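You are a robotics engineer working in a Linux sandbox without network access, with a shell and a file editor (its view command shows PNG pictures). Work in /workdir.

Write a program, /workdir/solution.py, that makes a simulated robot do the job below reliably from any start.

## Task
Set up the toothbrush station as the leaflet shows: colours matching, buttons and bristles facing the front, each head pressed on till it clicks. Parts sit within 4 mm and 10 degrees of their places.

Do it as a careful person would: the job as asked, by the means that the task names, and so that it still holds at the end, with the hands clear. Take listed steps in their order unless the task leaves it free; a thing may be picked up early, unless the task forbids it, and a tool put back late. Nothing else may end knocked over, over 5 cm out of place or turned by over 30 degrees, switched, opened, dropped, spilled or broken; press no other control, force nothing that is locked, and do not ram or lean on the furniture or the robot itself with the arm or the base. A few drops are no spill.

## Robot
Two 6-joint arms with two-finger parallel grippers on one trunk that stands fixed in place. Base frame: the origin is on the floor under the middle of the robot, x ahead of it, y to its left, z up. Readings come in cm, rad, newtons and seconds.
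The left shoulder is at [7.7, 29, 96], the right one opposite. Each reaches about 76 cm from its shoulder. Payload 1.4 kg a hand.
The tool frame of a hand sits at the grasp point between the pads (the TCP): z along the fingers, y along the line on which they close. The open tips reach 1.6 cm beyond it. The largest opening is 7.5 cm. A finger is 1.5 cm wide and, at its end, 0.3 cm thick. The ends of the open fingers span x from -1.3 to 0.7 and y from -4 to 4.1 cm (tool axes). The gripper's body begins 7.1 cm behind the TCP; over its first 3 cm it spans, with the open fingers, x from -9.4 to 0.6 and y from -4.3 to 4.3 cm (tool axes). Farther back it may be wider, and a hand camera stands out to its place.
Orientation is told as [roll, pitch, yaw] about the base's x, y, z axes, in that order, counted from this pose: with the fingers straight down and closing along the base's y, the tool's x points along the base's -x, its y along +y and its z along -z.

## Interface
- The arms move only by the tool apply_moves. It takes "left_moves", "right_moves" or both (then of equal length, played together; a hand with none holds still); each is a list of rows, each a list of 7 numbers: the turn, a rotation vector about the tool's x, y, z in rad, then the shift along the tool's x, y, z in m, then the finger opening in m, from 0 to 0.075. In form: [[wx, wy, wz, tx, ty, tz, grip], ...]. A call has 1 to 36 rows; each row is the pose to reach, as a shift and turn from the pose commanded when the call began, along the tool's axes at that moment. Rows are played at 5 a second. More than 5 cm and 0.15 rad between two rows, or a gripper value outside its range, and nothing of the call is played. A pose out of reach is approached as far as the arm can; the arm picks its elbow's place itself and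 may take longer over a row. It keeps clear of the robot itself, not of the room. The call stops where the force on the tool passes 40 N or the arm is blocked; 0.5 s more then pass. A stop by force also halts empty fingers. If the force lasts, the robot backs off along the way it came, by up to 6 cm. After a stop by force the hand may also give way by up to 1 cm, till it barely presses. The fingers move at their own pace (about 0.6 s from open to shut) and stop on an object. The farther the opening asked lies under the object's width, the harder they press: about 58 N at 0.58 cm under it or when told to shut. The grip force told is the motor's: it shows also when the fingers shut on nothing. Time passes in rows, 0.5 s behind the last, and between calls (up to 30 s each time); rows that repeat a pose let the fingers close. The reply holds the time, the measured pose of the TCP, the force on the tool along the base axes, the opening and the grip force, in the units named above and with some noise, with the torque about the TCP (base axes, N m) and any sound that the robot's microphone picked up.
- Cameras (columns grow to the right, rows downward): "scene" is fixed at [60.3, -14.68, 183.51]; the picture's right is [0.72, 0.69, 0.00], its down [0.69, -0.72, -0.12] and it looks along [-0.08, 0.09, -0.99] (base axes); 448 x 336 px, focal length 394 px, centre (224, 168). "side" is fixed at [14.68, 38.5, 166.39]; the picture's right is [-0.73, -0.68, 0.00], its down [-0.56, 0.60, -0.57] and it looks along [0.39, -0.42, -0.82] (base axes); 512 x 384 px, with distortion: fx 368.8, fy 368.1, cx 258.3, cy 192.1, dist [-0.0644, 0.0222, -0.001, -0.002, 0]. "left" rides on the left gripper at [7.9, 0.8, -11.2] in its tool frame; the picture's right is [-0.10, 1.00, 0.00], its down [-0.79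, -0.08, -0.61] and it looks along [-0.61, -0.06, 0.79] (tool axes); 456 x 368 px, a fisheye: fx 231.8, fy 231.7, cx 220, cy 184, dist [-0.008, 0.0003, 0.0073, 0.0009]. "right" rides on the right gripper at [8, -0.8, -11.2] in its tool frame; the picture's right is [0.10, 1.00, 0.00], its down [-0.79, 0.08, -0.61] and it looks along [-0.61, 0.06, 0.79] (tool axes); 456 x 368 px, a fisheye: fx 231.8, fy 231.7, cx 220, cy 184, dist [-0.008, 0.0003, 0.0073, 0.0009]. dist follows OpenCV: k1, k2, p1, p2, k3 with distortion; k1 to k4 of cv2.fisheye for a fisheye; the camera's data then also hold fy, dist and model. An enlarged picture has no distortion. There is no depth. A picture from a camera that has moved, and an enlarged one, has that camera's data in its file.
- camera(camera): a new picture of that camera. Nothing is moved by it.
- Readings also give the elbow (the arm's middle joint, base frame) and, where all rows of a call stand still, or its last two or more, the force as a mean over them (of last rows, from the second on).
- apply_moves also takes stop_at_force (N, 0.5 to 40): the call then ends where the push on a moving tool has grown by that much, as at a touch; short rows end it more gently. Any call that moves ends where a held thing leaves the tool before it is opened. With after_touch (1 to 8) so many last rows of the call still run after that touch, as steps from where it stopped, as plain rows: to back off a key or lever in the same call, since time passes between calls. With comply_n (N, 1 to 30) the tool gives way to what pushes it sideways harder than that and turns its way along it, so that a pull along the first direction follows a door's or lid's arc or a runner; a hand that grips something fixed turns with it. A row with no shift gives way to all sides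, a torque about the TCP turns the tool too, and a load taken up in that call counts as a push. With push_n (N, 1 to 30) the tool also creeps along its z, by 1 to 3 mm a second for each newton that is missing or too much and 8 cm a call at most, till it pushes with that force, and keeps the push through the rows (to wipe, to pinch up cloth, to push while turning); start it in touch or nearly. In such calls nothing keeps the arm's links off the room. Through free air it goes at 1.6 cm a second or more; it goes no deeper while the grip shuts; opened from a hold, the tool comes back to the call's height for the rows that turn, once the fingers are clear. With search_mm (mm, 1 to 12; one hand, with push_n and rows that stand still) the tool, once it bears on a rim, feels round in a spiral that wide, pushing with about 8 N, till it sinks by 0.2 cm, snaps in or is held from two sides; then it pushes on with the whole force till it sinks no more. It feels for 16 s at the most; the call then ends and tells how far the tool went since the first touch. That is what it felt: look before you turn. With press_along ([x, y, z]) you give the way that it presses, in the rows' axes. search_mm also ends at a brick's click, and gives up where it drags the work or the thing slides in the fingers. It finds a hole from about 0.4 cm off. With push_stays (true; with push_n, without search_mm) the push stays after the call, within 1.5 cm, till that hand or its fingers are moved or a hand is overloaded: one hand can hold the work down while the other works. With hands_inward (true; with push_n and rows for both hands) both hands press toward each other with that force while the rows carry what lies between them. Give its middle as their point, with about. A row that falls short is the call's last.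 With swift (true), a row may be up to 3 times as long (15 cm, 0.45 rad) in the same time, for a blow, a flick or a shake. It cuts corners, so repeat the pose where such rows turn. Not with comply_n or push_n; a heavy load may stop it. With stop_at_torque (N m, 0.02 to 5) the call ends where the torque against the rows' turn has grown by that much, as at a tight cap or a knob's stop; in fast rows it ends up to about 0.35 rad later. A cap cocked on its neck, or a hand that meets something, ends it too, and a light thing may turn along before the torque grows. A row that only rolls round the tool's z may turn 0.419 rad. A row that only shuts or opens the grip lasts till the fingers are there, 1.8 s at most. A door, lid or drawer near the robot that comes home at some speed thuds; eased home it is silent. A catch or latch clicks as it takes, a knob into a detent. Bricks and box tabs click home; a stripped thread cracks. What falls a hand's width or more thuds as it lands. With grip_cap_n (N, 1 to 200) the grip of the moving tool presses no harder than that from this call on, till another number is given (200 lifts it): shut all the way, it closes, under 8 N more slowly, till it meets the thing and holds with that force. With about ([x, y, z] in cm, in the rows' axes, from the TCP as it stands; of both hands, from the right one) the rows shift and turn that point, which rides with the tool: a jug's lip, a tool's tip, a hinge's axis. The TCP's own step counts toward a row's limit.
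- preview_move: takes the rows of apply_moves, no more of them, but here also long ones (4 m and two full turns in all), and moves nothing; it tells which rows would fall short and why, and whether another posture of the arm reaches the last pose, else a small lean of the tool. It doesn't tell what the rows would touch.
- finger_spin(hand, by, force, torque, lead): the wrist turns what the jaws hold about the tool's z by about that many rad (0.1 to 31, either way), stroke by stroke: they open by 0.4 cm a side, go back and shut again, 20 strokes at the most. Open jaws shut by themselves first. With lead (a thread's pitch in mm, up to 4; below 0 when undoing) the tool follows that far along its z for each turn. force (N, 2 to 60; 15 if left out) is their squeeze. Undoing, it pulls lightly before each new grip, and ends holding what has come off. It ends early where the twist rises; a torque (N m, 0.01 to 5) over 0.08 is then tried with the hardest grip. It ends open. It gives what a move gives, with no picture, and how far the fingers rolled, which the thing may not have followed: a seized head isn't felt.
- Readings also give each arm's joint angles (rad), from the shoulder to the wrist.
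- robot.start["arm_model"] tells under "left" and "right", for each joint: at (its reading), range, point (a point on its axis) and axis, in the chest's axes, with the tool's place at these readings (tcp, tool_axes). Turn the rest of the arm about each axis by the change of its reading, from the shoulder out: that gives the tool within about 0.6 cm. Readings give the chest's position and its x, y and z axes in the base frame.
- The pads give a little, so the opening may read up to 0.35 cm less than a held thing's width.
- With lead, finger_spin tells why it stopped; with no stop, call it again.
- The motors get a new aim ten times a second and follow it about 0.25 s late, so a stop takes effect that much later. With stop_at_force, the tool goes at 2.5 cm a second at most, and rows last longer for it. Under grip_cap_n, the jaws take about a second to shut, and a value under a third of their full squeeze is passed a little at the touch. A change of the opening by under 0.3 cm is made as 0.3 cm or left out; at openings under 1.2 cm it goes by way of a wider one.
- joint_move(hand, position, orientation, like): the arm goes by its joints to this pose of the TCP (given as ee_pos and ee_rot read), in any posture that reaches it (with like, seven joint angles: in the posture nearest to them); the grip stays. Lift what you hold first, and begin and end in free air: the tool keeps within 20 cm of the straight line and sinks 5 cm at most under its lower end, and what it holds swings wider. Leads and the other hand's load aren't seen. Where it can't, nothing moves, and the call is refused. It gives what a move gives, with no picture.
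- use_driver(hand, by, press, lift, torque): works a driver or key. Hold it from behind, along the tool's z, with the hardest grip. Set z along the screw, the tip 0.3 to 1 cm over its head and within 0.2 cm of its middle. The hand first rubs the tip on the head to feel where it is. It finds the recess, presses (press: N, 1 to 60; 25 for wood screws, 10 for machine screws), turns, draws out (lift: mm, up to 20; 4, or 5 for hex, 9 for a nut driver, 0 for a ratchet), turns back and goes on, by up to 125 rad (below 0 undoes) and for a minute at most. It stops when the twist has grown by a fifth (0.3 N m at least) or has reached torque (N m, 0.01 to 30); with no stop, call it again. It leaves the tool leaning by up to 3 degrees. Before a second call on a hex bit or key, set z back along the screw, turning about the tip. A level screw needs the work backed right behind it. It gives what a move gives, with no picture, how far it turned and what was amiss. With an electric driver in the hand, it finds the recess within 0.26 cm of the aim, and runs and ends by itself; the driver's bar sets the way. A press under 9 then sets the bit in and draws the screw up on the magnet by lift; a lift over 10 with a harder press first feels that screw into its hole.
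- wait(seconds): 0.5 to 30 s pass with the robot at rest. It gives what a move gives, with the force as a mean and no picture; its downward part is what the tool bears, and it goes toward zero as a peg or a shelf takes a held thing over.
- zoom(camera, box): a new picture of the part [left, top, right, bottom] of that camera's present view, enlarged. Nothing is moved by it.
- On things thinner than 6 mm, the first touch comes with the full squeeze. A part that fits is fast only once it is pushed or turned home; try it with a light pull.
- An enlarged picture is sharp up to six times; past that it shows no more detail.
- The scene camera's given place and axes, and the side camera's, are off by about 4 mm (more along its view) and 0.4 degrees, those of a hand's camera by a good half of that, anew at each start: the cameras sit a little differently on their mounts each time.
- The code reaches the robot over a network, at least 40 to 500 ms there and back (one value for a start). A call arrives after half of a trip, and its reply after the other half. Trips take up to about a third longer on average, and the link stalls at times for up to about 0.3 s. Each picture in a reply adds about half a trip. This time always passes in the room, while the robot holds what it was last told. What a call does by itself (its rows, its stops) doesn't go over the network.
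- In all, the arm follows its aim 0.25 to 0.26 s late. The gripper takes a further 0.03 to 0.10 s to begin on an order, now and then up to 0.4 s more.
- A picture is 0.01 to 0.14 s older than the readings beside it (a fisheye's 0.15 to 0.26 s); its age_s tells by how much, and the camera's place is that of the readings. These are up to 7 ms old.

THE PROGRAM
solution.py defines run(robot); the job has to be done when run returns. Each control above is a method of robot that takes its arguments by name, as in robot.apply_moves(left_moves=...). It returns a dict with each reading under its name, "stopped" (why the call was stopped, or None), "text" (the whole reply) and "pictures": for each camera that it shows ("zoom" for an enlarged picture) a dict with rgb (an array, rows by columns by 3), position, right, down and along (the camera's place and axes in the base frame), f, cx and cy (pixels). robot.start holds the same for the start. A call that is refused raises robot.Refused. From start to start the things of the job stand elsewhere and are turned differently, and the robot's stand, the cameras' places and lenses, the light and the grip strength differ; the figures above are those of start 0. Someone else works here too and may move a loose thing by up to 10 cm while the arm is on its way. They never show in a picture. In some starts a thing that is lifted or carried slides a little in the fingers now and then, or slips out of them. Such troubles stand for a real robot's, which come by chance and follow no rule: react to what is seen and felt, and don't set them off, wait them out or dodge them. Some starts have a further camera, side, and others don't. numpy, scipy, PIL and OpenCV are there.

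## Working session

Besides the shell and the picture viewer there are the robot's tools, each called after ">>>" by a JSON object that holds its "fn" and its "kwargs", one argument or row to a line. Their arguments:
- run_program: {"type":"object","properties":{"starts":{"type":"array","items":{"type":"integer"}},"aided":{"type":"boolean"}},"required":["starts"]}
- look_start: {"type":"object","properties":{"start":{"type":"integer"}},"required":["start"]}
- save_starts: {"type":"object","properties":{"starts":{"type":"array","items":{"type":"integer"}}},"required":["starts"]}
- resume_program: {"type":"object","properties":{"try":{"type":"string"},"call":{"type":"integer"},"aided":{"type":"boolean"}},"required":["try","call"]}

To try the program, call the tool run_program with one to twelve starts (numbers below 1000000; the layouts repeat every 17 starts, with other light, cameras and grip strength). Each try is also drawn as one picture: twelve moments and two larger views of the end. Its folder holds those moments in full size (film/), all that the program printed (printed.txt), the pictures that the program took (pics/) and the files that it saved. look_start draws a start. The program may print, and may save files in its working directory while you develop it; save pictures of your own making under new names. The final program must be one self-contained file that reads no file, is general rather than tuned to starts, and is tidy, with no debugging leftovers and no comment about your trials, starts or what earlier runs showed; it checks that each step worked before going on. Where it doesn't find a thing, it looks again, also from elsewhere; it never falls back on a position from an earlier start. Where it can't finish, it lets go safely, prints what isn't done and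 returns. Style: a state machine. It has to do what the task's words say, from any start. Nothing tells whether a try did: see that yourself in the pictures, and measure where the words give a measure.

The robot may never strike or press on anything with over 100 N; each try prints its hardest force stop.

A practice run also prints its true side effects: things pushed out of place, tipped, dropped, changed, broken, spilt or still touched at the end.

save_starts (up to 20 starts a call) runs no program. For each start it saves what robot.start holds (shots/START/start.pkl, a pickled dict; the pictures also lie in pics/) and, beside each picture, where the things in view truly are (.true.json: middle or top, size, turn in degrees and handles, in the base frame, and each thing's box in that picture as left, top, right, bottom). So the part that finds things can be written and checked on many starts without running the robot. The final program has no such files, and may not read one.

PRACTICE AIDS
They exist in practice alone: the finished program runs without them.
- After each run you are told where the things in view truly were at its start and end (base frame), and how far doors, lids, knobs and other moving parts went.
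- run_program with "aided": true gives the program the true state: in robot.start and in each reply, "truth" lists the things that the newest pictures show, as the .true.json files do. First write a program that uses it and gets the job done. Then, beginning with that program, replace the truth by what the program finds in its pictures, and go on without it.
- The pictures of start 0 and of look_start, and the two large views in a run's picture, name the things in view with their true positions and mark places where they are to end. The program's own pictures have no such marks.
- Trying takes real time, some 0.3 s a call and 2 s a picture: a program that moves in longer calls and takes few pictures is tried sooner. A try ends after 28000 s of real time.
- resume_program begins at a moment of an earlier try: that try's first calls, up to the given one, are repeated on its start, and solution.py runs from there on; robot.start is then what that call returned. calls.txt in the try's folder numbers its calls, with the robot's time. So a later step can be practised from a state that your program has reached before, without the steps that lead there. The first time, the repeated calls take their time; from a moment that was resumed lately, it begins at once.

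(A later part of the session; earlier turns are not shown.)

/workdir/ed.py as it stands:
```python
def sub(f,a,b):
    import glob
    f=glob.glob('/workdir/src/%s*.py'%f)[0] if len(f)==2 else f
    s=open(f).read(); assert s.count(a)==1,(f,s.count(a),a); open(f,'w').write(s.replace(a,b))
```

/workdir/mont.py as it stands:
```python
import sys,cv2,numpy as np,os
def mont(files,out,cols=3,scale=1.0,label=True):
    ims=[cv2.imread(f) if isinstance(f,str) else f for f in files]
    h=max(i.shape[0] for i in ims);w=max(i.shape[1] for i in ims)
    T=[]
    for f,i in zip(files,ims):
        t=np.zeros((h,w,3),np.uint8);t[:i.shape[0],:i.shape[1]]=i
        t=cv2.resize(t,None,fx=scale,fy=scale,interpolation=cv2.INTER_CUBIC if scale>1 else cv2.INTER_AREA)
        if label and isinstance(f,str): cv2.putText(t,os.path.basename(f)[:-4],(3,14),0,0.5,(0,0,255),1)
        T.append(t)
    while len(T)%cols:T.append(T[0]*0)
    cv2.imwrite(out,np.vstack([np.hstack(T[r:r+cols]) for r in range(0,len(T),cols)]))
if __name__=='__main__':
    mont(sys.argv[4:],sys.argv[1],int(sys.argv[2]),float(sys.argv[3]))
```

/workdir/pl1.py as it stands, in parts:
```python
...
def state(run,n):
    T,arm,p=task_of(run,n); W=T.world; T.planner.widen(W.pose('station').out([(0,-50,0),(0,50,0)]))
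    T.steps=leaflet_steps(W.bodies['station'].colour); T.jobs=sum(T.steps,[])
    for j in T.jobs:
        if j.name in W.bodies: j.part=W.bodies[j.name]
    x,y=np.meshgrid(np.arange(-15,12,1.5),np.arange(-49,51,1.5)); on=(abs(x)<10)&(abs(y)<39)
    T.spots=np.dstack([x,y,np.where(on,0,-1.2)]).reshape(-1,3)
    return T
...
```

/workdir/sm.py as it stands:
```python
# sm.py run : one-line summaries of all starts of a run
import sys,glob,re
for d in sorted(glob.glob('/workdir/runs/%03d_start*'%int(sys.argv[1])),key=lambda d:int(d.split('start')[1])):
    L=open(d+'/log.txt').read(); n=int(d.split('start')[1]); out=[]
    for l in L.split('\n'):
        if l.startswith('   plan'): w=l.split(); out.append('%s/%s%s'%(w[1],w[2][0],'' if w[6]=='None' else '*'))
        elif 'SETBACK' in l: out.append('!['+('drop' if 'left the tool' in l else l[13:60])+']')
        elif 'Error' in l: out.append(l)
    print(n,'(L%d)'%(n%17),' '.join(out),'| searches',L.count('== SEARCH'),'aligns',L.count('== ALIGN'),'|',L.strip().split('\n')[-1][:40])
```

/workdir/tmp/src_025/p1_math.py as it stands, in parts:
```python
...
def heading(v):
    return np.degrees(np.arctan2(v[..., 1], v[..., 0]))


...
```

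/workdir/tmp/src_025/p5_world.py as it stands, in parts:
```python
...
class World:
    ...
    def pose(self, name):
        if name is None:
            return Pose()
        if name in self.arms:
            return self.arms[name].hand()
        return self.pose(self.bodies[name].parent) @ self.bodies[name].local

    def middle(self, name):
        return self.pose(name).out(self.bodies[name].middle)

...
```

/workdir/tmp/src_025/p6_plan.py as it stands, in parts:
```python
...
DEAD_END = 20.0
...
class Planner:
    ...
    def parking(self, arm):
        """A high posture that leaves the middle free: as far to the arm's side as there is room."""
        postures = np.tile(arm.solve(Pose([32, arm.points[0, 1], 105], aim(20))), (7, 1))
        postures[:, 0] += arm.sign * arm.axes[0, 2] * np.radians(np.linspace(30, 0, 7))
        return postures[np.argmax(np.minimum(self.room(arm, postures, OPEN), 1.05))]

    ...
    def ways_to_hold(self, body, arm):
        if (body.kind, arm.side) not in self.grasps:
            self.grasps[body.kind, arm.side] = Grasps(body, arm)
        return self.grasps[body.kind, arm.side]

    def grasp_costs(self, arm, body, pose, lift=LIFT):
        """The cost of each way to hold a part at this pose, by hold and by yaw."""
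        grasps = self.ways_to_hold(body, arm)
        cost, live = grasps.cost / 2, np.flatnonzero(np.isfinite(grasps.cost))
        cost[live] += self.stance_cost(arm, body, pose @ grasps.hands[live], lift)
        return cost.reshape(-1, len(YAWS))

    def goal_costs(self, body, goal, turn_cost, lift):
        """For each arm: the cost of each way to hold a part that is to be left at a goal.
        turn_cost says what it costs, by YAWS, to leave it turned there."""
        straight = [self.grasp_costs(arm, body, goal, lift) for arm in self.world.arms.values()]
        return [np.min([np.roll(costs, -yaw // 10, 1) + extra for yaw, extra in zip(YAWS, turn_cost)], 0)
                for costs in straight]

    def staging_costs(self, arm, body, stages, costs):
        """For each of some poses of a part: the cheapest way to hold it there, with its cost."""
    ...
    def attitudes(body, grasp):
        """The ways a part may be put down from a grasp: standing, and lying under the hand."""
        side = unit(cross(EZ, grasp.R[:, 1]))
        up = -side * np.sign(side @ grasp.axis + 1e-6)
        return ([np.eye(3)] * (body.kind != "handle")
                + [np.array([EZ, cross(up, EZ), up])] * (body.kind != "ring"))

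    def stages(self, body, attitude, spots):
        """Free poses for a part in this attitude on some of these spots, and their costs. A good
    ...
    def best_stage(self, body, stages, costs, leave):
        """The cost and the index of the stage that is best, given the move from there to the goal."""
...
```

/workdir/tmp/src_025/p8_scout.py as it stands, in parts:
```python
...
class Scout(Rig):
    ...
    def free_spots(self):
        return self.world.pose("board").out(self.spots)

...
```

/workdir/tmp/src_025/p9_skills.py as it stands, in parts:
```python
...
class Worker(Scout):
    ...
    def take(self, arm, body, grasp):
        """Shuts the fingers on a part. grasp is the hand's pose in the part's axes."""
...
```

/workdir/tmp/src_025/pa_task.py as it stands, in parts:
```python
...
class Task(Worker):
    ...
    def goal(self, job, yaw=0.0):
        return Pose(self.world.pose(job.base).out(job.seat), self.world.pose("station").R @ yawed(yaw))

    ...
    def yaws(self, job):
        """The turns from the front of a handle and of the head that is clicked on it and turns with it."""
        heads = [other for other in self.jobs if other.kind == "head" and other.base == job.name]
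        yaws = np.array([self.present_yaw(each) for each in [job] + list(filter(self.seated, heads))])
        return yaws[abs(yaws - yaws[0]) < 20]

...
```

```bash
cd /workdir; python3 sm.py 25; cat lg.sh; ./lg.sh runs/025_start41 200 | tail -90
```

```text
34 (L0) pH/l* pH/l tH/l* tH/l yH/l ring-t/r ring-y/r ring-p/r head-t/r head-p/r head-y/r timer/r beaker/r | searches 13 aligns 12 | real 1084.7463655471802 cpu 171.11312364
37 (L3) pH/l pH/l tH/l yH/l ring-t/l ring-y/l ring-p/l head-t/l head-p/l head-y/l timer/r beaker/r | searches 11 aligns 13 | real 1034.0398454666138 cpu 167.84475063
38 (L4) pH/l* pH/l ![the pink handle is not where it was] pH/l pH/l tH/l* tH/l yH/l* yH/l ring-t/r ring-y/r ring-p/r head-t/r head-p/r head-y/r timer/r* timer/r beaker/r | searches 17 aligns 16 | real 1241.771797657013 cpu 225.235519354
41 (L7) pH/l tH/l yH/l ring-t/r ring-y/r ring-p/r head-t/r head-p/r head-y/r timer/r beaker/r* beaker/r* beaker/r* beaker/r* beaker/r* beaker/r* beaker/r* beaker/r* beaker/r* beaker/r* | searches 21 aligns 14 | real 1209.677775144577 cpu 200.391906435
42 (L8) pH/l* pH/l tH/l* tH/l yH/l* yH/l ![the yellow handle is not where it was] yH/l yH/l yH/r yH/r ![drop] yH/r yH/r ring-t/l ring-y/r ring-p/r head-t/r ![drop] head-t/r head-p/r head-y/r timer/r beaker/r | searches 23 aligns 25 | real 1583.4038984775543 cpu 316.44966925
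44 (L10) pH/l tH/l yH/l ring-t/l ring-y/r ring-p/r head-t/r head-p/r head-y/r timer/r beaker/r | searches 11 aligns 11 | real 1005.0079095363617 cpu 166.66569997
45 (L11) pH/l* pH/l tH/l* tH/l yH/l* yH/l ring-t/l ring-y/l ring-p/l head-t/l head-p/l head-y/l timer/l ![the timer is not where it was] timer/r* timer/r beaker/r | searches 17 aligns 11 | real 1121.1364030838013 cpu 188.29744295
46 (L12) pH/l tH/l yH/l ring-t/l ring-y/r ring-p/r head-t/l head-y/r head-p/r timer/r* timer/r beaker/r* beaker/r | searches 13 aligns 14 | real 1060.5831093788147 cpu 173.79465870
#!/bin/bash
# lg.sh folder : short log
grep -v "^  #\|^      off" $1/log.txt | sed -E 's/ [a-zA-Z-]+:[0-9.]+\/[0-9]+\/[0-9]+//g' | cut -c1-${2:-190}
== SEARCH #731 beaker cpu166 real1020
v146 #734 r f523 hand 0.07 0.05 *beaker:1.00/2/132 beaker d[-0.5  1.7  0.2] T[0 2 0] yaw 92/0 tilt 88/89
    beaker True [ 52.46 -30.24  77.92] [1.   0.01 0.03] [-0.03  0.69  0.73]
== PLAN #734  cpu166 real1023
   plan beaker right h5.8 p95 y-140 (array([ 44.84, -29.61,  77.9 ]), array([1.  , 0.01, 0.  ]))
== FETCH #734 beaker cpu169 real1026
v147 #737 r f504 hand 0.19 0.10 *beaker:0.97/3/168 beaker d[ 0.3 -2.1  0.1] T[0 0 0] yaw 92/0 tilt 88/89
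v148 #741 r f398 hand 0.03 0.01 *beaker:0.97/1/176 beaker d[ 0.1 -0.  -0.1] T[1 0 0] yaw 92/0 tilt 88/89
v149 #748 r f447 hand 0.01 0.01 *beaker:0.97/1/147 beaker d[-0.1  0.1 -0.3] T[1 0 2] yaw 91/0 tilt 89/89
   held [0.07 0.07 5.71] planned [0.  0.  5.8] [ 0.04 -0.05  0.28]
== STAGE #748 beaker cpu170 real1037
v150 #751 r f274 hand 0.08 0.19 *beaker:0.98/0/91 beaker d[-0.7 -0.  -0.4] T[ 0 -1  1] yaw 91/0 tilt 90/90
== SEARCH #763 beaker cpu170 real1050
v151 #766 r f483 hand 0.05 0.02 *beaker:0.99/1/125 beaker d[0.4 3.4 0.1] T[0 2 0] yaw 91/1 tilt 90/89
    beaker True [ 49.1  -29.21  77.91] [1.   0.02 0.01] [-0.02  0.64  0.77]
== PLAN #766  cpu171 real1052
   plan beaker right h5.8 p95 y-140 (array([ 44.11, -29.92,  77.9 ]), array([1.  , 0.01, 0.  ]))
== FETCH #766 beaker cpu173 real1055
v152 #769 r f497 hand 0.19 0.07 *beaker:0.98/4/170 beaker d[ 0.5 -1.5  0.3] T[0 0 0] yaw 92/1 tilt 89/89
v153 #773 r f400 hand 0.07 0.01 *beaker:0.98/2/177 beaker d[-0.   0.1 -0.1] T[0 0 0] yaw 92/1 tilt 89/89
v154 #778 r f438 hand 0.01 0.03 *beaker:0.97/2/145 beaker d[ 0.9 -0.   0.5] T[1 0 0] yaw 92/1 tilt 88/89
   held [-0.09 -0.07  5.71] planned [0.  0.  5.8] [ 0.43 -0.86 -1.24]
== STAGE #778 beaker cpu174 real1064
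v155 #781 r f269 hand 0.08 0.10 *beaker:0.98/1/90 beaker d[0.7 0.4 0.4] T[1 0 0] yaw 90/0 tilt 90/91
== SEARCH #792 beaker cpu175 real1076
v156 #795 r f470 hand 0.02 0.01 *beaker:1.00/1/120 beaker d[-1.1  0.1  0.1] T[0 2 0] yaw 91/0 tilt 90/89
    beaker True [ 48.34 -29.79  77.9 ] [1.   0.02 0.01] [-0.02  0.64  0.77]
== PLAN #795  cpu175 real1078
   plan beaker right h5.8 p95 y-140 (array([ 43.69, -29.45,  77.88]), array([1.  , 0.01, 0.  ]))
== FETCH #795 beaker cpu177 real1081
v157 #798 r f503 hand 0.15 0.08 *beaker:0.98/3/171 beaker d[ 0.3 -1.1  0.3] T[1 1 0] yaw 92/0 tilt 89/89
v158 #802 r f398 hand 0.08 0.01 *beaker:0.99/2/176 beaker d[-0.1  0.1 -0.1] T[0 1 0] yaw 92/0 tilt 89/89
v159 #809 r f424 hand 0.02 0.02 *beaker:0.96/4/140 beaker d[2.1 0.1 0.3] T[0 0 0] yaw 92/1 tilt 89/89
   held [-0.06 -0.03  5.9 ] planned [0.  0.  5.8] [ 0.1  -0.19 -5.76]
== STAGE #809 beaker cpu178 real1091
v160 #812 r f271 hand 0.10 0.14 *beaker:1.00/1/91 beaker d[ 0.5 -0.8  0.3] T[1 1 0] yaw 90/0 tilt 90/90
== SEARCH #822 beaker cpu179 real1101
v161 #825 r f473 hand 0.03 0.01 *beaker:0.98/1/121 beaker d[-1.2  1.9  0.1] T[0 1 0] yaw 91/0 tilt 90/89
    beaker True [ 47.9  -29.29  77.89] [1.   0.02 0.01] [-0.01  0.55  0.83]
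== PLAN #825  cpu179 real1103
   plan beaker right h5.8 p100 y-150 (array([ 43.58, -29.63,  77.89]), array([1.  , 0.01, 0.  ]))
== FETCH #825 beaker cpu182 real1105
v162 #828 r f497 hand 0.16 0.11 *beaker:1.00/3/171 beaker d[ 0.3 -1.1  0.3] T[0 0 0] yaw 92/0 tilt 89/89
v163 #832 r f399 hand 0.11 0.03 *beaker:0.96/3/176 beaker d[-0.  -0.3 -0.2] T[ 0 -1  0] yaw 93/0 tilt 89/89
v164 #839 r f432 hand 0.01 0.00 *beaker:0.91/1/150 beaker d[-0.1  0.  -0.4] T[0 0 0] yaw 92/0 tilt 89/89
   held [0.18 0.08 6.04] planned [0.  0.  5.8] [-0.06  0.12 -5.86]
== STAGE #839 beaker cpu182 real1116
v165 #842 r f276 hand 0.02 0.06 *beaker:0.94/0/95 beaker d[0.2 0.1 0.1] T[ 0 -1  0] yaw 88/0 tilt 91/91
== SEARCH #853 beaker cpu183 real1127
v166 #856 r f489 hand 0.08 0.10 *beaker:0.98/1/126 beaker d[0.1 2.5 0.2] T[0 1 0] yaw 92/1 tilt 90/89
    beaker True [ 47.93 -29.38  77.9 ] [1.   0.03 0.01] [-0.02  0.39  0.92]
== PLAN #856  cpu184 real1129
   plan beaker right h7.0 p100 y-160 (array([ 43.81, -29.51,  77.94]), array([1.  , 0.01, 0.  ]))
== FETCH #856 beaker cpu186 real1132
v167 #859 r f452 hand 0.23 0.15 *beaker:0.98/4/161 beaker d[-0.1 -0.6  0.4] T[0 0 0] yaw 94/1 tilt 89/89
v168 #863 r f360 hand 0.06 0.01 *beaker:0.98/2/169 beaker d[-0.   0.  -0.1] T[0 0 0] yaw 95/1 tilt 89/89
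v169 #868 r f391 hand 0.01 0.03 *beaker:0.97/2/150 beaker d[-0.1  0.2 -0.5] T[1 1 1] yaw 94/0 tilt 89/90
   held [0.02 0.02 7.08] planned [0. 0. 7.] [ 0.09 -0.02 -8.5 ]
== STAGE #868 beaker cpu187 real1141
v170 #871 r f274 hand 0.03 0.05 *beaker:1.00/1/107 beaker d[ 0.1 -0.2  0.1] T[ 0 -1  0] yaw 89/0 tilt 90/91
== SEARCH #883 beaker cpu187 real1152
v171 #886 r f492 hand 0.10 0.11 *beaker:0.98/1/125 beaker d[0.1 2.5 0. ] T[0 1 0] yaw 93/1 tilt 90/89
    beaker True [ 48.22 -29.22  77.94] [1.   0.02 0.01] [-0.01  0.19  0.98]
== PLAN #886  cpu188 real1154
   plan beaker right h5.8 p95 y-170 (array([ 45.42, -29.66,  77.9 ]), array([1.  , 0.01, 0.  ]))
== FETCH #886 beaker cpu191 real1156
v172 #889 r f505 hand 0.22 0.15 *beaker:0.98/4/174 beaker d[-0.1 -0.5  0.3] T[0 0 1] yaw 100/1 tilt 89/89
v173 #893 r f400 hand 0.10 0.01 *beaker:0.98/3/176 beaker d[-0.   0.  -0.1] T[0 0 1] yaw 103/1 tilt 89/89
v174 #900 r f450 hand 0.01 0.00 *beaker:0.96/1/146 beaker d[-0.3  0.  -0.2] T[0 0 1] yaw 101/1 tilt 89/89
   held [0.29 0.02 5.78] planned [0.  0.  5.8] [ 0.11 -0.84 -5.38]
== STAGE #900 beaker cpu192 real1166
v175 #903 r f277 hand 0.01 0.07 *beaker:0.99/0/90 beaker d[ 0.  -0.1  0.1] T[1 0 0] yaw 90/0 tilt 90/90
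== SEARCH #914 beaker cpu192 real1178
v176 #917 r f486 hand 0.07 0.09 *beaker:0.98/1/123 beaker d[ 0.  -0.2  0.1] T[1 1 0] yaw 96/0 tilt 90/89
    beaker True [ 49.76 -29.61  77.9 ] [1.   0.01 0.01] [-0.01  0.08  1.  ]
== PLAN #917  cpu193 real1180
   plan beaker right h5.8 p95 y-180 (array([ 44.92, -29.92,  77.78]), array([1.  , 0.01, 0.  ]))
== FETCH #917 beaker cpu195 real1183
v177 #920 r f496 hand 0.20 0.12 *beaker:0.99/3/174 beaker d[ 0.1 -0.8  0.3] T[1 0 0] yaw 150/0 tilt 89/89
v178 #924 r f403 hand 0.10 0.02 *beaker:1.00/2/176 beaker d[-0.  -0.  -0.1] T[1 0 0] yaw 129/0 tilt 89/89
v179 #931 r f442 hand 0.01 0.02 *beaker:0.95/1/146 beaker d[0.3 0.2 0.3] T[1 1 1] yaw -121/0 tilt 89/90
   held [-0.09  0.02  5.71] planned [0.  0.  5.8] [ 0.08 -0.68 -6.1 ]
== STAGE #931 beaker cpu196 real1192
v180 #934 r f269 hand 0.02 0.05 *beaker:0.97/1/89 beaker d[ 0.1 -0.   0.2] T[0 0 0] yaw -88/0 tilt 90/91
== SEARCH #945 beaker cpu197 real1203
v181 #948 r f489 hand 0.11 0.10 *beaker:0.97/1/125 beaker d[0.4 1.5 0.3] T[ 1  1 -1] yaw -92/1 tilt 90/89
    beaker True [ 49.38 -29.72  77.81] [1.   0.02 0.  ] [-0.   -0.12  0.99]
== PLAN #948  cpu197 real1205
== FINISH #948  cpu200 real1208
real 1209.677775144577 cpu 200.391906435
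```

```bash
cd /workdir; grep -n "plan beaker\|beaker True\|held" runs/025_start41/log.txt | tail -32 | cut -c1-160; cat pl4.py pl1.py; cat src/p4_arm.py | head -120
```

```text
913:   held [-0.26 -0.06  2.47] planned [-0.25 -0.04  2.54] [0.14 0.08 1.42]
1001:   held [ 0.01 -0.02  6.23] planned [-0.   -0.14  6.14] [ 0.83 -0.23  2.52]
1068:   plan beaker right h5.8 p130 y-160 (array([ 48.46, -31.12,  78.01]), array([1.  , 0.01, 0.  ]))
1083:   held [0.11 0.02 5.9 ] planned [0.  0.  5.8] [-0.24  1.46  6.94]
1113:    beaker True [ 52.89 -30.63  78.05] [1.   0.02 0.04] [-0.04  0.52  0.85]
1115:   plan beaker right h7.0 p100 y-150 (array([ 48.23, -29.78,  77.95]), array([1.  , 0.01, 0.  ]))
1131:   held [-0.01  0.01  7.11] planned [0. 0. 7.] [-0.23  0.45  0.77]
1157:    beaker True [ 52.87 -29.5   77.98] [1.   0.   0.03] [-0.02  0.62  0.78]
1159:   plan beaker right h7.0 p100 y-140 (array([ 47.97, -30.42,  77.9 ]), array([1.  , 0.01, 0.  ]))
1175:   held [-0.13 -0.1   6.93] planned [0. 0. 7.] [ 0.12 -0.04  3.02]
1205:    beaker True [ 52.46 -30.24  77.92] [1.   0.01 0.03] [-0.03  0.69  0.73]
1207:   plan beaker right h5.8 p95 y-140 (array([ 44.84, -29.61,  77.9 ]), array([1.  , 0.01, 0.  ]))
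1223:   held [0.07 0.07 5.71] planned [0.  0.  5.8] [ 0.04 -0.05  0.28]
1253:    beaker True [ 49.1  -29.21  77.91] [1.   0.02 0.01] [-0.02  0.64  0.77]
1255:   plan beaker right h5.8 p95 y-140 (array([ 44.11, -29.92,  77.9 ]), array([1.  , 0.01, 0.  ]))
1269:   held [-0.09 -0.07  5.71] planned [0.  0.  5.8] [ 0.43 -0.86 -1.24]
1297:    beaker True [ 48.34 -29.79  77.9 ] [1.   0.02 0.01] [-0.02  0.64  0.77]
1299:   plan beaker right h5.8 p95 y-140 (array([ 43.69, -29.45,  77.88]), array([1.  , 0.01, 0.  ]))
1315:   held [-0.06 -0.03  5.9 ] planned [0.  0.  5.8] [ 0.1  -0.19 -5.76]
1341:    beaker True [ 47.9  -29.29  77.89] [1.   0.02 0.01] [-0.01  0.55  0.83]
1343:   plan beaker right h5.8 p100 y-150 (array([ 43.58, -29.63,  77.89]), array([1.  , 0.01, 0.  ]))
1359:   held [0.18 0.08 6.04] planned [0.  0.  5.8] [-0.06  0.12 -5.86]
1387:    beaker True [ 47.93 -29.38  77.9 ] [1.   0.03 0.01] [-0.02  0.39  0.92]
1389:   plan beaker right h7.0 p100 y-160 (array([ 43.81, -29.51,  77.94]), array([1.  , 0.01, 0.  ]))
1403:   held [0.02 0.02 7.08] planned [0. 0. 7.] [ 0.09 -0.02 -8.5 ]
1433:    beaker True [ 48.22 -29.22  77.94] [1.   0.02 0.01] [-0.01  0.19  0.98]
1435:   plan beaker right h5.8 p95 y-170 (array([ 45.42, -29.66,  77.9 ]), array([1.  , 0.01, 0.  ]))
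1451:   held [0.29 0.02 5.78] planned [0.  0.  5.8] [ 0.11 -0.84 -5.38]
1479:    beaker True [ 49.76 -29.61  77.9 ] [1.   0.01 0.01] [-0.01  0.08  1.  ]
1481:   plan beaker right h5.8 p95 y-180 (array([ 44.92, -29.92,  77.78]), array([1.  , 0.01, 0.  ]))
1497:   held [-0.09  0.02  5.71] planned [0.  0.  5.8] [ 0.08 -0.68 -6.1 ]
1525:    beaker True [ 49.38 -29.72  77.81] [1.   0.02 0.  ] [-0.   -0.12  0.99]
from pl1 import *
import time
def show(T,j):
    t=time.process_time(); P=T.planner; m=P.transfer(j.part,T.goal_costs(j),T.free_spots())
    if not m: print(j.name,'NONE'); return
    arm,G,st=m; print(j.name,arm.side,'h%.1f p%.0f y%.0f'%(G.p[2],np.degrees(np.arctan2(norm(G.axis[:2]),-G.axis[2])),heading(G.R[:,1])-90),st and (st.p,st.axis),'open',P.opening(arm,j.part,T.world.pose(j.name)@G),'%.1fs'%(time.process_time()-t))
    return m
if __name__=='__main__':
    T=state('23:30',154); show(T,T.steps[2][0])
    T=state('23:28',86); print(T.world.middle('yellow handle')); show(T,[j for j in T.jobs if j.name=='yellow handle'][0])
    T=state('23:28',40)
    for j in T.steps[0]+T.steps[3]+T.steps[4]: show(T,j)
from seq import *
def state(run,n):
    T,arm,p=task_of(run,n); W=T.world; T.planner.widen(W.pose('station').out([(0,-50,0),(0,50,0)]))
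    T.steps=leaflet_steps(W.bodies['station'].colour); T.jobs=sum(T.steps,[])
    for j in T.jobs:
        if j.name in W.bodies: j.part=W.bodies[j.name]
    x,y=np.meshgrid(np.arange(-15,12,1.5),np.arange(-49,51,1.5)); on=(abs(x)<10)&(abs(y)<39)
    T.spots=np.dstack([x,y,np.where(on,0,-1.2)]).reshape(-1,3)
    return T
if __name__=='__main__':
    n=max(int(x) for x in re.findall(r'^v(\d+)',open('runs/022_start2/log.txt').read().split('== PLAN #476')[0],re.M))
    T=state('22:2',n); W=T.world; P=T.planner
    j=T.steps[2][0]; arm,g,st=P.transfer(j.part,T.goal(j),j.turn_cost,T.free_spots(),j.clear+HOVER)
    other=P.other(arm); other.q=P.parking(other)
    q=arm.joints_for(W.pose(j.name)@g@Pose(-BACK_OFF*EZ)); print(arm.side,arm.q,q,P.room(arm,np.array([arm.q,q]),3.6,passing=True),P.room(arm,np.array([arm.q,q]),3.6))
    h,J=arm.frames(q[None]); L,r=arm.link_balls(J); print(L[0,6:10],ROBOT_BODY[1].distance(L[0])-r)
    print(P.route(arm,q,3.6))
    th,tr=other.balls(); b=arm.gripper_balls(3.6); c=np.vstack([L[0],h.out(b[:,:3])[0]]); print((norm(c[:,None]-th)-np.r_[r,b[:,3]][:,None]-tr).min(), other.hand().p)

# ---------------------------------------------------------------------- arms

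JOINTS = [0, 1, 3, 4, 5, 6]
LINK_MASSES = np.array([0.0, 1.4, 1.0, 0.45, 0.35, 0.7])
FRICTION_LAG = np.radians([0.04, 0.22, 0.02, 0.66, 0.38, 0.38])
STIR = np.radians([0.02, 0.02, 0.03, 0.05, 0.05, 0.08])
SERVO_GIVE = np.radians([0.15, 0.15, 0.15, 4.0, 4.0, 4.0])
FOLD = np.array([0, 0, 0, 0.02, 0, 0])  # the camera meets the forearm just before the wrist's end
OPEN = 7.5

# What the readings may be off by: the arm's foot, the joints' zeros, their sag per N m, the
# camera's mount, play in the joints, and a rest that changes slowly with the posture.
FOOT, ZEROS, SAG, MOUNT, PLAY, REST = (slice(k, k + 6) for k in range(0, 36, 6))
ARM_SPREAD = np.r_[0.7, 0.4, 0.4, np.radians([0.5, 1.3, 0.4]),
                   np.radians([0.4, 0.8, 1.3, 2.0, 2.0, 2.5]),
                   np.radians([0.01, 0.08, 0.15, 0.25, 0.35, 0.8]),
                   0.22, 0.22, 0.3, np.radians([0.3, 0.3, 0.3]),
                   np.radians([0.04, 0.03, 0.03, 0.05, 0.09, 0.09]),
                   0.08, 0.08, 0.08, np.radians([0.12, 0.12, 0.12])]


# A finger in the tool's axes: at each z, the x of its slanted edge and its thickness.
FINGER = np.array([(1.45, -0.9, 0.3), (0.8, -1.4, 0.5), (0, -2.0, 0.7), (-1, -2.75, 0.95),
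                   (-2, -3.5, 1.2), (-3.2, -4.9, 1.5), (-4.6, -6.7, 1.8), (-6.1, -9.4, 2.1)])
FINGER_BALLS = np.array([(x, thick / 2, z, thick / 2) for z, back, thick in FINGER for x in
                         np.linspace(back + thick / 2, 0.7 - thick / 2, int(3.7 - back / 3))])
PALM_BALLS = np.array([(x, y, -7.7, 1.4) for x in (-8.2, -6.3, -4.4, -2.5, -0.6) for y in (-3, -1, 1, 3)]
                      + [(-4.4, 0, z, 3.2) for z in (-10.5, -13, -15.5, -18)] + [(-8.3, 0, -10.3, 1.9)])
STALK_BALLS = np.array([(x, 0, -12, 0.7) for x in (-0.5, 1, 2.5, 4, 5.5, 7)] + [(8.5, 0, -12, 1.65)])
FINGERS = slice(0, 2 * len(FINGER_BALLS))


def tool_pose(reply, side):
    spin = Rotation.from_euler("xyz", reply[side + "_ee_rot"]).as_matrix()
    return Pose(reply[side + "_ee_pos"], spin @ FINGERS_DOWN)


class Arm:
    """One arm: its kinematics as read, their estimated errors, and its latest readings."""

    def __init__(self, start, side):
        model, chest = start["arm_model"][side], np.array(start["chest position"])
        self.side, self.sign = side, 1 if side == "left" else -1
        self.q0 = np.array(model["at"])[JOINTS]
        self.limits = np.array(model["range"])[JOINTS]
        self.points = np.array(model["point"])[JOINTS] + chest
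        self.axes = unit(np.array(model["axis"])[JOINTS])
        self.tool0 = Pose(model["tcp"] + chest,
                          Rotation.from_matrix(np.array(model["tool_axes"]).T).as_matrix())
        self.square_up()
        self.lens = start["pictures"][side]
        self.gains = white_balance(self.lens["rgb"])
        self.mount = tool_pose(start, side).inverse() @ camera_pose(self.lens)
        self.errors = np.zeros(len(ARM_SPREAD))
        self.errors[SAG] = np.radians([0, 0.04, 0.05, 0.3, 0.9, 0.3])
        self.q, self.grip = self.q0, OPEN
        self.read(start)
        self.anchor()

    def anchor(self):
        """Notes that the command lies where the arm is, as at the start and after a stop."""
        self.told = self.q
        self.trend, self.bias, self.strain = np.zeros((3, 6))

    def square_up(self):
        """Restates the model with the wrist straight and its axes exactly square to each other."""
        straight = np.r_[self.q0[:4], np.pi / 2, self.q0[5]]
        (self.tool0, points, axes), self.q0 = self.chain(straight), straight
        axes[1:4] = unit(square_to(axes[1], axes[0]))
        axes[4] = unit(square_to(axes[4], axes[1]))
        axes[5] = unit(square_to(square_to(axes[5], axes[1]), axes[4]))
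        points[4:] = points[4] + dot(points[5] - points[4], axes[4]) * axes[4]
        self.points, self.axes = points[0] + square_to(points - points[0], axes[1]), axes

    def read(self, reply):
        """Takes in a reply's readings and returns how far each joint has moved."""
        q = self.solve(tool_pose(reply, self.side))
        moved, self.q = q - self.q, q
        self.opening = reply[self.side + "_opening"]
        self.force = np.array(reply.get(self.side + "_mean force", reply[self.side + "_force"]))
        return moved

    def chain(self, q):
        """The tool's pose, and each joint's point and axis, for ideal joints at q."""
        turns = turn(along(q - self.q0, self.axes))
        R, p = np.eye(3), np.zeros(3)
        points, axes = np.empty((2,) + q.shape + (3,))
        for i in range(6):
            points[..., i, :], axes[..., i, :] = R @ self.points[i] + p, R @ self.axes[i]
            R = R @ turns[..., i, :, :]
            p = points[..., i, :] - R @ self.points[i]
        return Pose(p, R) @ self.tool0, points, axes

    def solve(self, tool):
        """The ideal joint angles for a tool pose, elbow up. Beyond reach the elbow is straight."""
        (foot, shoulder, elbow, wrist, centre, _), axes = self.points, self.axes
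        moved = tool @ self.tool0.inverse()
        target = moved.out(centre) - foot
        swivel = angle_about(axes[0], centre - foot, target)
        back = turn(along(-swivel, axes[0]))
        R, hinge = back @ moved.R, axes[1]
        aside = np.arcsin(np.clip(dot(R @ axes[5], cross(axes[4], axes[5])), -1, 1))
        pitch = angle_about(hinge, axes[5], R @ axes[5])
        pitched = turn(along(pitch, hinge))
        roll = angle_about(R @ axes[5], pitched @ axes[4], R @ axes[4])
        span = turned(back, target) + foot - pitched @ (centre - wrist) - shoulder
        upper, fore = elbow - shoulder, wrist - elbow
        cos = (dot(span, span) - upper @ upper - fore @ fore) / (2 * norm(upper) * norm(fore))
        bend = np.arccos(np.clip(cos, -1, 1)) - angle_about(hinge, upper, fore)
        lift = angle_about(hinge, upper + turn(along(bend, hinge)) @ fore, span)
        q = self.q0 + np.stack([swivel, lift, bend, pitch - lift - bend, aside, roll], -1)
        return (q + np.pi) % (2 * np.pi) - np.pi

    def weights(self, q):
        """Roughly the torque (N m) that the arm's own weight puts on each joint."""
        tool, points, axes = self.chain(q)
        ends = np.concatenate([points[..., 1:, :], tool.p[..., None, :]], -2)
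        middles = points + np.array([0.5, 0.5, 0.5, 1, 0.2, 0.55])[:, None] * (ends - points)
        borne = np.triu(np.ones((6, 6))) * LINK_MASSES
```

```bash
cd /workdir; sed -n 1060,1070p runs/025_start41/log.txt | cut -c1-200; cat > pl7.py <<'EOF'
from pl4 import *
T=state('25:41',int(sys.argv[1])); W=T.world; P=T.planner
for a in T.arms.values(): a.q=P.parking(a)
j=T.steps[4][0]; b=j.part; print(W.middle(b.name),W.pose(b.name).axis)
leave=T.goal_costs(j); print([l.min() for l in leave],[np.isfinite(l).sum() for l in leave])
arm=T.arms['right']; take=P.grasp_costs(arm,b,W.pose(b.name)); print(take.min(),np.isfinite(take).sum())
for att in P.attitudes(b,P.ways_to_hold(b,arm).hands[take.argmin()]):
    t=time.process_time()
    st,c=P.stages(b,att,T.free_spots()); first,ways=P.staging_costs(arm,b,st,take)
    second=np.min([P.staging_costs(a,b,st,l)[0] for a,l in zip(T.arms.values(),leave)],0)
    hd=heading(st.axis)
    print(len(c),time.process_time()-t)
    for lo in range(-180,180,30):
        m=(hd>=lo-15)&(hd<lo+15) if lo>-180 else abs(hd)>165
        if m.any(): print(lo,m.sum(),'c %.1f'%c[m].min(),'first',np.isfinite(first[m]).sum(),'%.1f'%first[m].min(),'second',np.isfinite(second[m]).sum(),'%.1f'%second[m].min(),'all %.1f'%(c+first+second)[m].min())
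EOF
python3 pl7.py $(sed -n 1,1067p runs/025_start41/log.txt | grep -o "^v[0-9]*" | tail -1 | tr -d v | sed 's/^0*//')
```

```text
      off [-0.29  0.37  0.11] rot [0.17 0.08 0.03]
  #637 t989 r n2 d0.00 g3.40 {'grip_cap_n': 200} [47.59 -5.41 81.95] F [-1.4  0.   0.2] op 3.38 0.1   
  #638 t991 r n7 d4.75 g3.40  [47.59 -8.8  84.75] F [ 0.1  0.4 -0.8] op 3.38 0.0   
  #639 t992 r n1 d0.00 g0.00 {'seconds': 0.7} [47.6  -8.79 84.78] F [-0.4 -0.5 -1.6] op 3.38 0.1   
v130 #640 r f733 hand 0.11 0.14 *station:0.97/2/198 board:1.00/1/76 *timer:0.97/1/39 yH:0.95/0/38 timer d[0.4 0.5 0.5] T[-1  0  1] yaw 0/86 tilt 0/0
v131 #641 l f1112 hand 0.03 0.06 *station:1.00/1/83 board:1.00/1/19 *timer:1.00/0/39 yH:0.96/1/136 timer d[-0.  -0.1  0. ] T[-1 -1  1] yaw 0/86 tilt 0/0
   misfit [0.05 0.05 0.06] [0.4  0.34 0.51] doubt 0.54  True
== PLAN #641  cpu151 real926
   plan beaker right h5.8 p130 y-160 (array([ 48.46, -31.12,  78.01]), array([1.  , 0.01, 0.  ]))
== FETCH #641 beaker cpu154 real930
  #642 t1001 l n19 d50.18 g3.80  [ 28.33  43.05 104.94] F [ 0.6 -0.5 -1.3] op 3.82 0.0   
[ 66.79 -28.84  76.79] [0.99 0.1  0.02]
[np.float64(0.012203518498081243), np.float64(1.3893936865442632e-07)] [np.int64(1620), np.int64(3060)]
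0.3987792321646555 77
300 1.205468636
0 300 c 0.0 first 0 inf second 296 0.0 all inf
300 1.556527098
-180 18 c 0.2 first 0 inf second 17 0.1 all inf
-150 6 c 0.3 first 0 inf second 6 0.1 all inf
-120 4 c 0.6 first 0 inf second 4 0.1 all inf
-90 8 c 0.7 first 8 0.4 second 0 inf all inf
-60 5 c 0.6 first 3 0.4 second 2 0.1 all inf
-30 7 c 0.4 first 7 0.4 second 0 inf all inf
0 213 c 0.2 first 156 0.4 second 10 0.1 all inf
30 12 c 0.4 first 10 0.4 second 1 0.1 all inf
60 6 c 0.6 first 6 0.4 second 4 0.1 all 1.9
90 6 c 0.7 first 3 0.4 second 6 0.0 all 1.7
120 6 c 0.6 first 0 inf second 6 0.0 all inf
150 9 c 0.4 first 0 inf second 9 0.1 all inf
```

```bash
cd /workdir; python3 - <<'EOF'
from ed import sub
sub('p6','''        yaws = np.where(np.arange(count) % 2, self.rng.uniform(0, 360, count), heading(board.R[:, 0]))
''','''        yaws = self.rng.uniform(0, 360, count)
        if body.kind == "handle":
            yaws[::4] = heading(board.R[:, 0])
''')
sub('p6','''np.argsort((costs + self.rng.uniform(0, 2.5, count))[fits])[:300]]''','''np.argsort((costs - 0.8 * self.rng.gumbel(size=count))[fits])[:300]]''')
sub('p6','''        """The cost and the index of the stage that is best, given the move from there to the goal."""
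        order = np.argsort(costs)[:min(150, np.isfinite(costs).sum())]
        if not len(order):
            return np.inf, 0
        costs = costs[order] + np.min([self.staging_costs(arm, body, stages[order], at_goal)[0]
                                       for arm, at_goal in zip(self.world.arms.values(), leave)], 0, initial=DEAD_END)
        return costs.min(), order[costs.argmin()]
''','''        """The cost and the index of the stage that is best, given the move from there to the goal.
        Where no stage has such a move, chance has a say, so that the next try begins differently."""
        live = np.flatnonzero(np.isfinite(costs))
        if not len(live):
            return np.inf, 0
        onward = [self.staging_costs(arm, body, stages[live], at_goal)[0]
                  for arm, at_goal in zip(self.world.arms.values(), leave)]
        costs = costs[live] + np.min(onward + [DEAD_END + self.rng.uniform(0, 1.5, len(live))], 0)
        return costs.min(), live[costs.argmin()]
''')
sub('p6','''        for attitude in self.attitudes(body, self.ways_to_hold(body, arm).hands[take.argmin()]):
            stages, costs = self.stages(body, attitude, spots)
            if len(costs):
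                first, ways = self.staging_costs(arm, body, stages, take)
                cost, best = self.best_stage(body, stages, costs + first, leave)
                yield 1.5 + cost, arm, ways[best], stages[best]
''','''        least = np.inf
        for attitude in self.attitudes(body, self.ways_to_hold(body, arm).hands[take.argmin()]) * 3:
            stages, costs = self.stages(body, attitude, spots)
            if len(costs) and least > 3:
                first, ways = self.staging_costs(arm, body, stages, take)
                cost, best = self.best_stage(body, stages, costs + first, leave)
                least = min(least, cost)
                yield 1.5 + cost, arm, ways[best], stages[best]
''')
EOF
cat lib.py | head -20; python3 pl7.py 131; ./lg.sh runs/025_start42 170 | awk '/plan yH/{f=1} f' | awk '/plan ring/{exit} {print}' | grep -v "^v.*[0-9]$" | head -150
```

```text
import glob,pickle
for f in sorted(glob.glob('/workdir/src/p*.py')): exec(compile(open(f).read(),f,'exec'),globals())
np.set_printoptions(precision=2,suppress=True,linewidth=200)
from mont import mont
_mi=Match.__init__
def _m_init(s,middle=None,information=None,pull=None,edges=(),good=(),blended=(),whole=1,surprise=0.0,marking=0.0):
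    _mi(s,middle,information,pull,edges,good,blended,whole,surprise,marking); s.marking=marking; k=np.logical_or(good,np.logical_not(blended))
    s.edges,s.good,s.surprise=(edges[k],good[k],surprise) if len(edges) else ((),(),0)
Match.__init__=_m_init
def overlay(pic,matches,k=1.5):
    im=cv2.resize(np.uint8(np.clip(pic.rgb[:,:,::-1]*255,0,255)),None,fx=k,fy=k,interpolation=cv2.INTER_CUBIC)
    for m in matches:
        if len(m.edges)==0: continue
        for u,g in zip(m.px if hasattr(m,'px') else pic.project(m.edges.place),m.good):
            cv2.circle(im,tuple(np.round(((u+.5)*k-.5)*16).astype(int)),14,((0,255,0) if m.ok else (255,255,0)) if g else (0,0,255),-1,cv2.LINE_AA,4)
    return im
[ 66.79 -28.84  76.79] [0.99 0.1  0.02]
[np.float64(0.012203518498081243), np.float64(1.3893936865442632e-07)] [np.int64(1620), np.int64(3060)]
0.3987792321646555 77
300 1.178659008
0 300 c 0.0 first 0 inf second 294 0.0 all inf
274 1.2485373900000005
-180 40 c 0.2 first 0 inf second 37 0.1 all inf
-150 18 c 0.3 first 0 inf second 13 0.1 all inf
-120 16 c 0.6 first 0 inf second 13 0.1 all inf
-90 40 c 0.7 first 23 0.4 second 22 0.0 all 2.4
-60 16 c 0.5 first 10 0.4 second 9 0.1 all 2.5
-30 13 c 0.4 first 13 0.4 second 0 inf all inf
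0 25 c 0.3 first 16 0.4 second 1 0.2 all inf
30 23 c 0.4 first 18 0.4 second 1 0.1 all inf
60 13 c 0.6 first 13 0.4 second 9 0.1 all 1.9
90 32 c 0.7 first 24 0.4 second 31 0.0 all 1.3
120 23 c 0.5 first 3 0.5 second 23 0.0 all 2.2
150 15 c 0.4 first 2 1.3 second 13 0.1 all 2.8
   plan yH left h5.3 p100 y0 (array([34.89, 39.66, 75.29]), array([1., 0., 0.]))
== FETCH #236 yH cpu96 real474
   held [-0.59  0.    5.41] planned [-0.72  0.    5.27] [-0.01 -0.47  0.36]
== STAGE #251 yH cpu97 real491
== SEARCH #265 yH cpu98 real504
    yH True [42.93 39.29 75.32] [ 1. -0. -0.] [-0.    0.19 -0.98]
== PLAN #268  cpu100 real509
   plan yH left h7.6 p80 y-10 None
== FETCH #268 yH cpu101 real510
!!!! SETBACK the yellow handle is not where it was
== RECOVER #271 yH cpu102 real514
== SEARCH #274 yH cpu102 real517
v071 #281 r f212 hand 0.07 0.12 *station:1.00/0/16 
v072 #282 r f827 hand 0.10 0.10 *station:0.00/0/0 
v073 #285 r f212 hand 0.12 0.10 *station:0.00/0/0 
v074 #286 r f450 hand 0.00 0.00 *station:0.00/0/0 
v075 #290 l f212 hand 0.15 0.20 *station:0.86/1/14 
v076 #291 l f458 hand 0.00 0.00 *station:0.00/0/0 
v077 #294 l f211 hand 0.03 0.07 *station:1.00/0/14 
v078 #295 l f407 hand 0.03 0.05 *station:0.00/0/0 
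    yH False [46.06 41.45 75.71] [-0.93  0.37  0.  ] [0.2  0.5  0.84]
== SEARCH #295 yH cpu109 real553
    yH True [47.86 40.77 75.54] [ 0.93 -0.37 -0.01] [0.16 0.37 0.92]
== PLAN #305  cpu115 real571
   plan yH left h7.6 p80 y-150 None
== FETCH #305 yH cpu117 real574
   held [ 0.76 -0.2   7.75] planned [0.65 0.38 7.63] [ -0.03  -0.83 -45.15]
== CARRY #320 yH cpu120 real593
== ALIGN #322 yH cpu122 real604
   misfit [0.3  3.12 2.3 ] [-0.18  3.03 31.16] doubt 2.51  True
== CARRY #325 yH cpu125 real611
== ALIGN #327 yH cpu125 real614
   misfit [0.23 3.07 2.36] [ 1.67  1.51 30.74] doubt 2.39  True
== CARRY #330 yH cpu128 real620
== ALIGN #332 yH cpu128 real623
   misfit [0.57 3.47 3.58] [ 3.78 -4.3  34.66] doubt 1.89  True
== CARRY #335 yH cpu131 real629
== ALIGN #337 yH cpu131 real632
   misfit [0.42 3.04 1.43] [-1.18  4.03 30.43] doubt 2.39  True
== CARRY #340 yH cpu134 real638
== ALIGN #342 yH cpu134 real641
   misfit [0.18 3.52 0.97] [ 1.61 -0.66 35.23] doubt 2.38  True
== CARRY #345 yH cpu136 real648
== ALIGN #347 yH cpu136 real650
   misfit [0.51 3.1  3.15] [ 2.34  4.58 31.04] doubt 2.78  True
== CARRY #350 yH cpu139 real657
== STAGE #350 yH cpu139 real657
== SEARCH #365 yH cpu142 real679
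    yH True [41.79  1.41 75.45] [-0.35 -0.94  0.  ] [ 0.62 -0.23  0.75]
== PLAN #375  cpu147 real694
   plan yH left h7.6 p80 y-140 None
== FETCH #375 yH cpu151 real699
   held [0.53 0.41 7.48] planned [0.58 0.48 7.63] [ 0.04 -0.11 -2.7 ]
== CARRY #390 yH cpu153 real714
== ALIGN #392 yH cpu153 real722
   misfit [0.24 2.98 0.75] [-1.15  2.18 29.82] doubt 1.01  True
== CARRY #395 yH cpu155 real728
== ALIGN #398 yH cpu156 real739
   misfit [0.61 3.05 3.08] [ 6.    0.81 30.48] doubt 2.55  True
== CARRY #401 yH cpu159 real748
== ALIGN #403 yH cpu159 real750
   misfit [0.1  2.86 0.53] [ 0.04  0.97 28.62] doubt 2.32  True
== CARRY #414 yH cpu168 real773
== ALIGN #416 yH cpu168 real776
   misfit [0.68 3.18 3.89] [ 4.94  4.65 31.85] doubt 2.80  True
== CARRY #423 yH cpu173 real787
== ALIGN #425 yH cpu173 real789
   misfit [0.52 3.4  2.59] [-0.52 -5.12 33.98] doubt 2.33  True
== CARRY #428 yH cpu176 real794
== ALIGN #430 yH cpu176 real796
   misfit [0.01 2.9  0.13] [ 0.09 -0.02 29.03] doubt 2.25  True
== INSERT #433 yH cpu179 real802
   misfit [0.19 3.23 0.21] [ 0.58 -1.74 32.3 ] doubt 2.36  True
== STAGE #444 yH cpu179 real809
== SEARCH #461 yH cpu182 real829
    yH True [42.24 -0.35 75.54] [-0.18 -0.98 -0.  ] [-0.23  0.04  0.97]
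== PLAN #472  cpu186 real842
   plan yH right h7.3 p45 y-20 None
== FETCH #472 yH cpu189 real847
   held [ 0.75 -0.32  7.34] planned [ 0.74 -0.27  7.29] [ 0.01  0.15 -3.15]
== CARRY #486 yH cpu192 real861
== STAGE #486 yH cpu192 real861
== SEARCH #501 yH cpu195 real875
    yH True [42.17 -0.61 75.59] [ 0.4  -0.92 -0.01] [0.28 0.11 0.95]
== PLAN #511  cpu200 real891
   plan yH right h7.3 p45 y10 None
== FETCH #511 yH cpu203 real896
!!!! SETBACK stopped in row 7 (right hand): the held thing left the tool; the commanded pose is now the measured one
== RECOVER #524 yH cpu205 real909
== SEARCH #528 yH cpu205 real911
v135 #532 l f212 hand 0.17 0.17 *station:0.93/1/61 
v136 #533 l f403 hand 0.02 0.09 *station:1.00/2/57 
v137 #536 l f213 hand 0.10 0.29 *station:0.95/2/65 
v138 #537 l f373 hand 0.02 0.08 *station:1.00/2/100 
v139 #541 r f212 hand 0.15 0.10 *station:0.90/2/69 
v140 #542 r f406 hand 0.02 0.04 *station:1.00/1/81 
v141 #545 r f214 hand 0.02 0.16 *station:0.97/2/59 
v142 #546 r f378 hand 0.03 0.09 *station:0.95/1/98 
    yH False [40.8  -0.43 76.32] [ 0.4  -0.92  0.  ] [-0.9  -0.39 -0.21]
== SEARCH #546 yH cpu211 real931
    yH True [41.29 -0.68 75.54] [ 0.38 -0.92 -0.01] [0.11 0.04 0.99]
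== PLAN #556  cpu217 real952
   plan yH right h7.3 p45 y0 None
== FETCH #556 yH cpu220 real957
   held [ 0.58 -0.09  7.42] planned [0.79 0.   7.29] [-0.02 -0.03 -9.54]
== CARRY #568 yH cpu223 real972
== ALIGN #571 yH cpu223 real980
   misfit [0.23 3.48 0.64] [ 2.2   0.61 34.79] doubt 0.78  True
== CARRY #574 yH cpu226 real986
== ALIGN #576 yH cpu226 real988
   misfit [0.35 2.87 1.52] [-2.43 -2.51 28.66] doubt 0.41  True
== INSERT #579 yH cpu227 real991
   misfit [ 0.06 -0.01  0.36] [-0.21  0.6  -0.09] doubt 0.78  True
== RELEASE #603 yH cpu227 real1008
   misfit [0.05 0.03 0.15] [0.53 0.05 0.27] doubt 0.41  True
== PLAN #609  cpu228 real1013
   plan yH right h7.7 p55 y60 None
== FETCH #609 yH cpu229 real1015
   held [-0.2  -0.37  7.57] planned [-0.12 -0.21  7.67] [-2.16  1.16  1.91]
== CARRY #624 yH cpu232 real1032
== ALIGN #626 yH cpu232 real1036
   misfit [0.19 3.16 0.11] [ 0.38  1.91 31.64] doubt 0.33  True
== INSERT #633 yH cpu234 real1044
   misfit [ 0.16 -0.03  0.21] [ 0.36  1.57 -0.29] doubt 0.76  True
== RELEASE #667 yH cpu234 real1067
   misfit [0.06 0.02 0.25] [ 0.63 -0.03  0.18] doubt 0.41  True
== PLAN #673  cpu236 real1072
```

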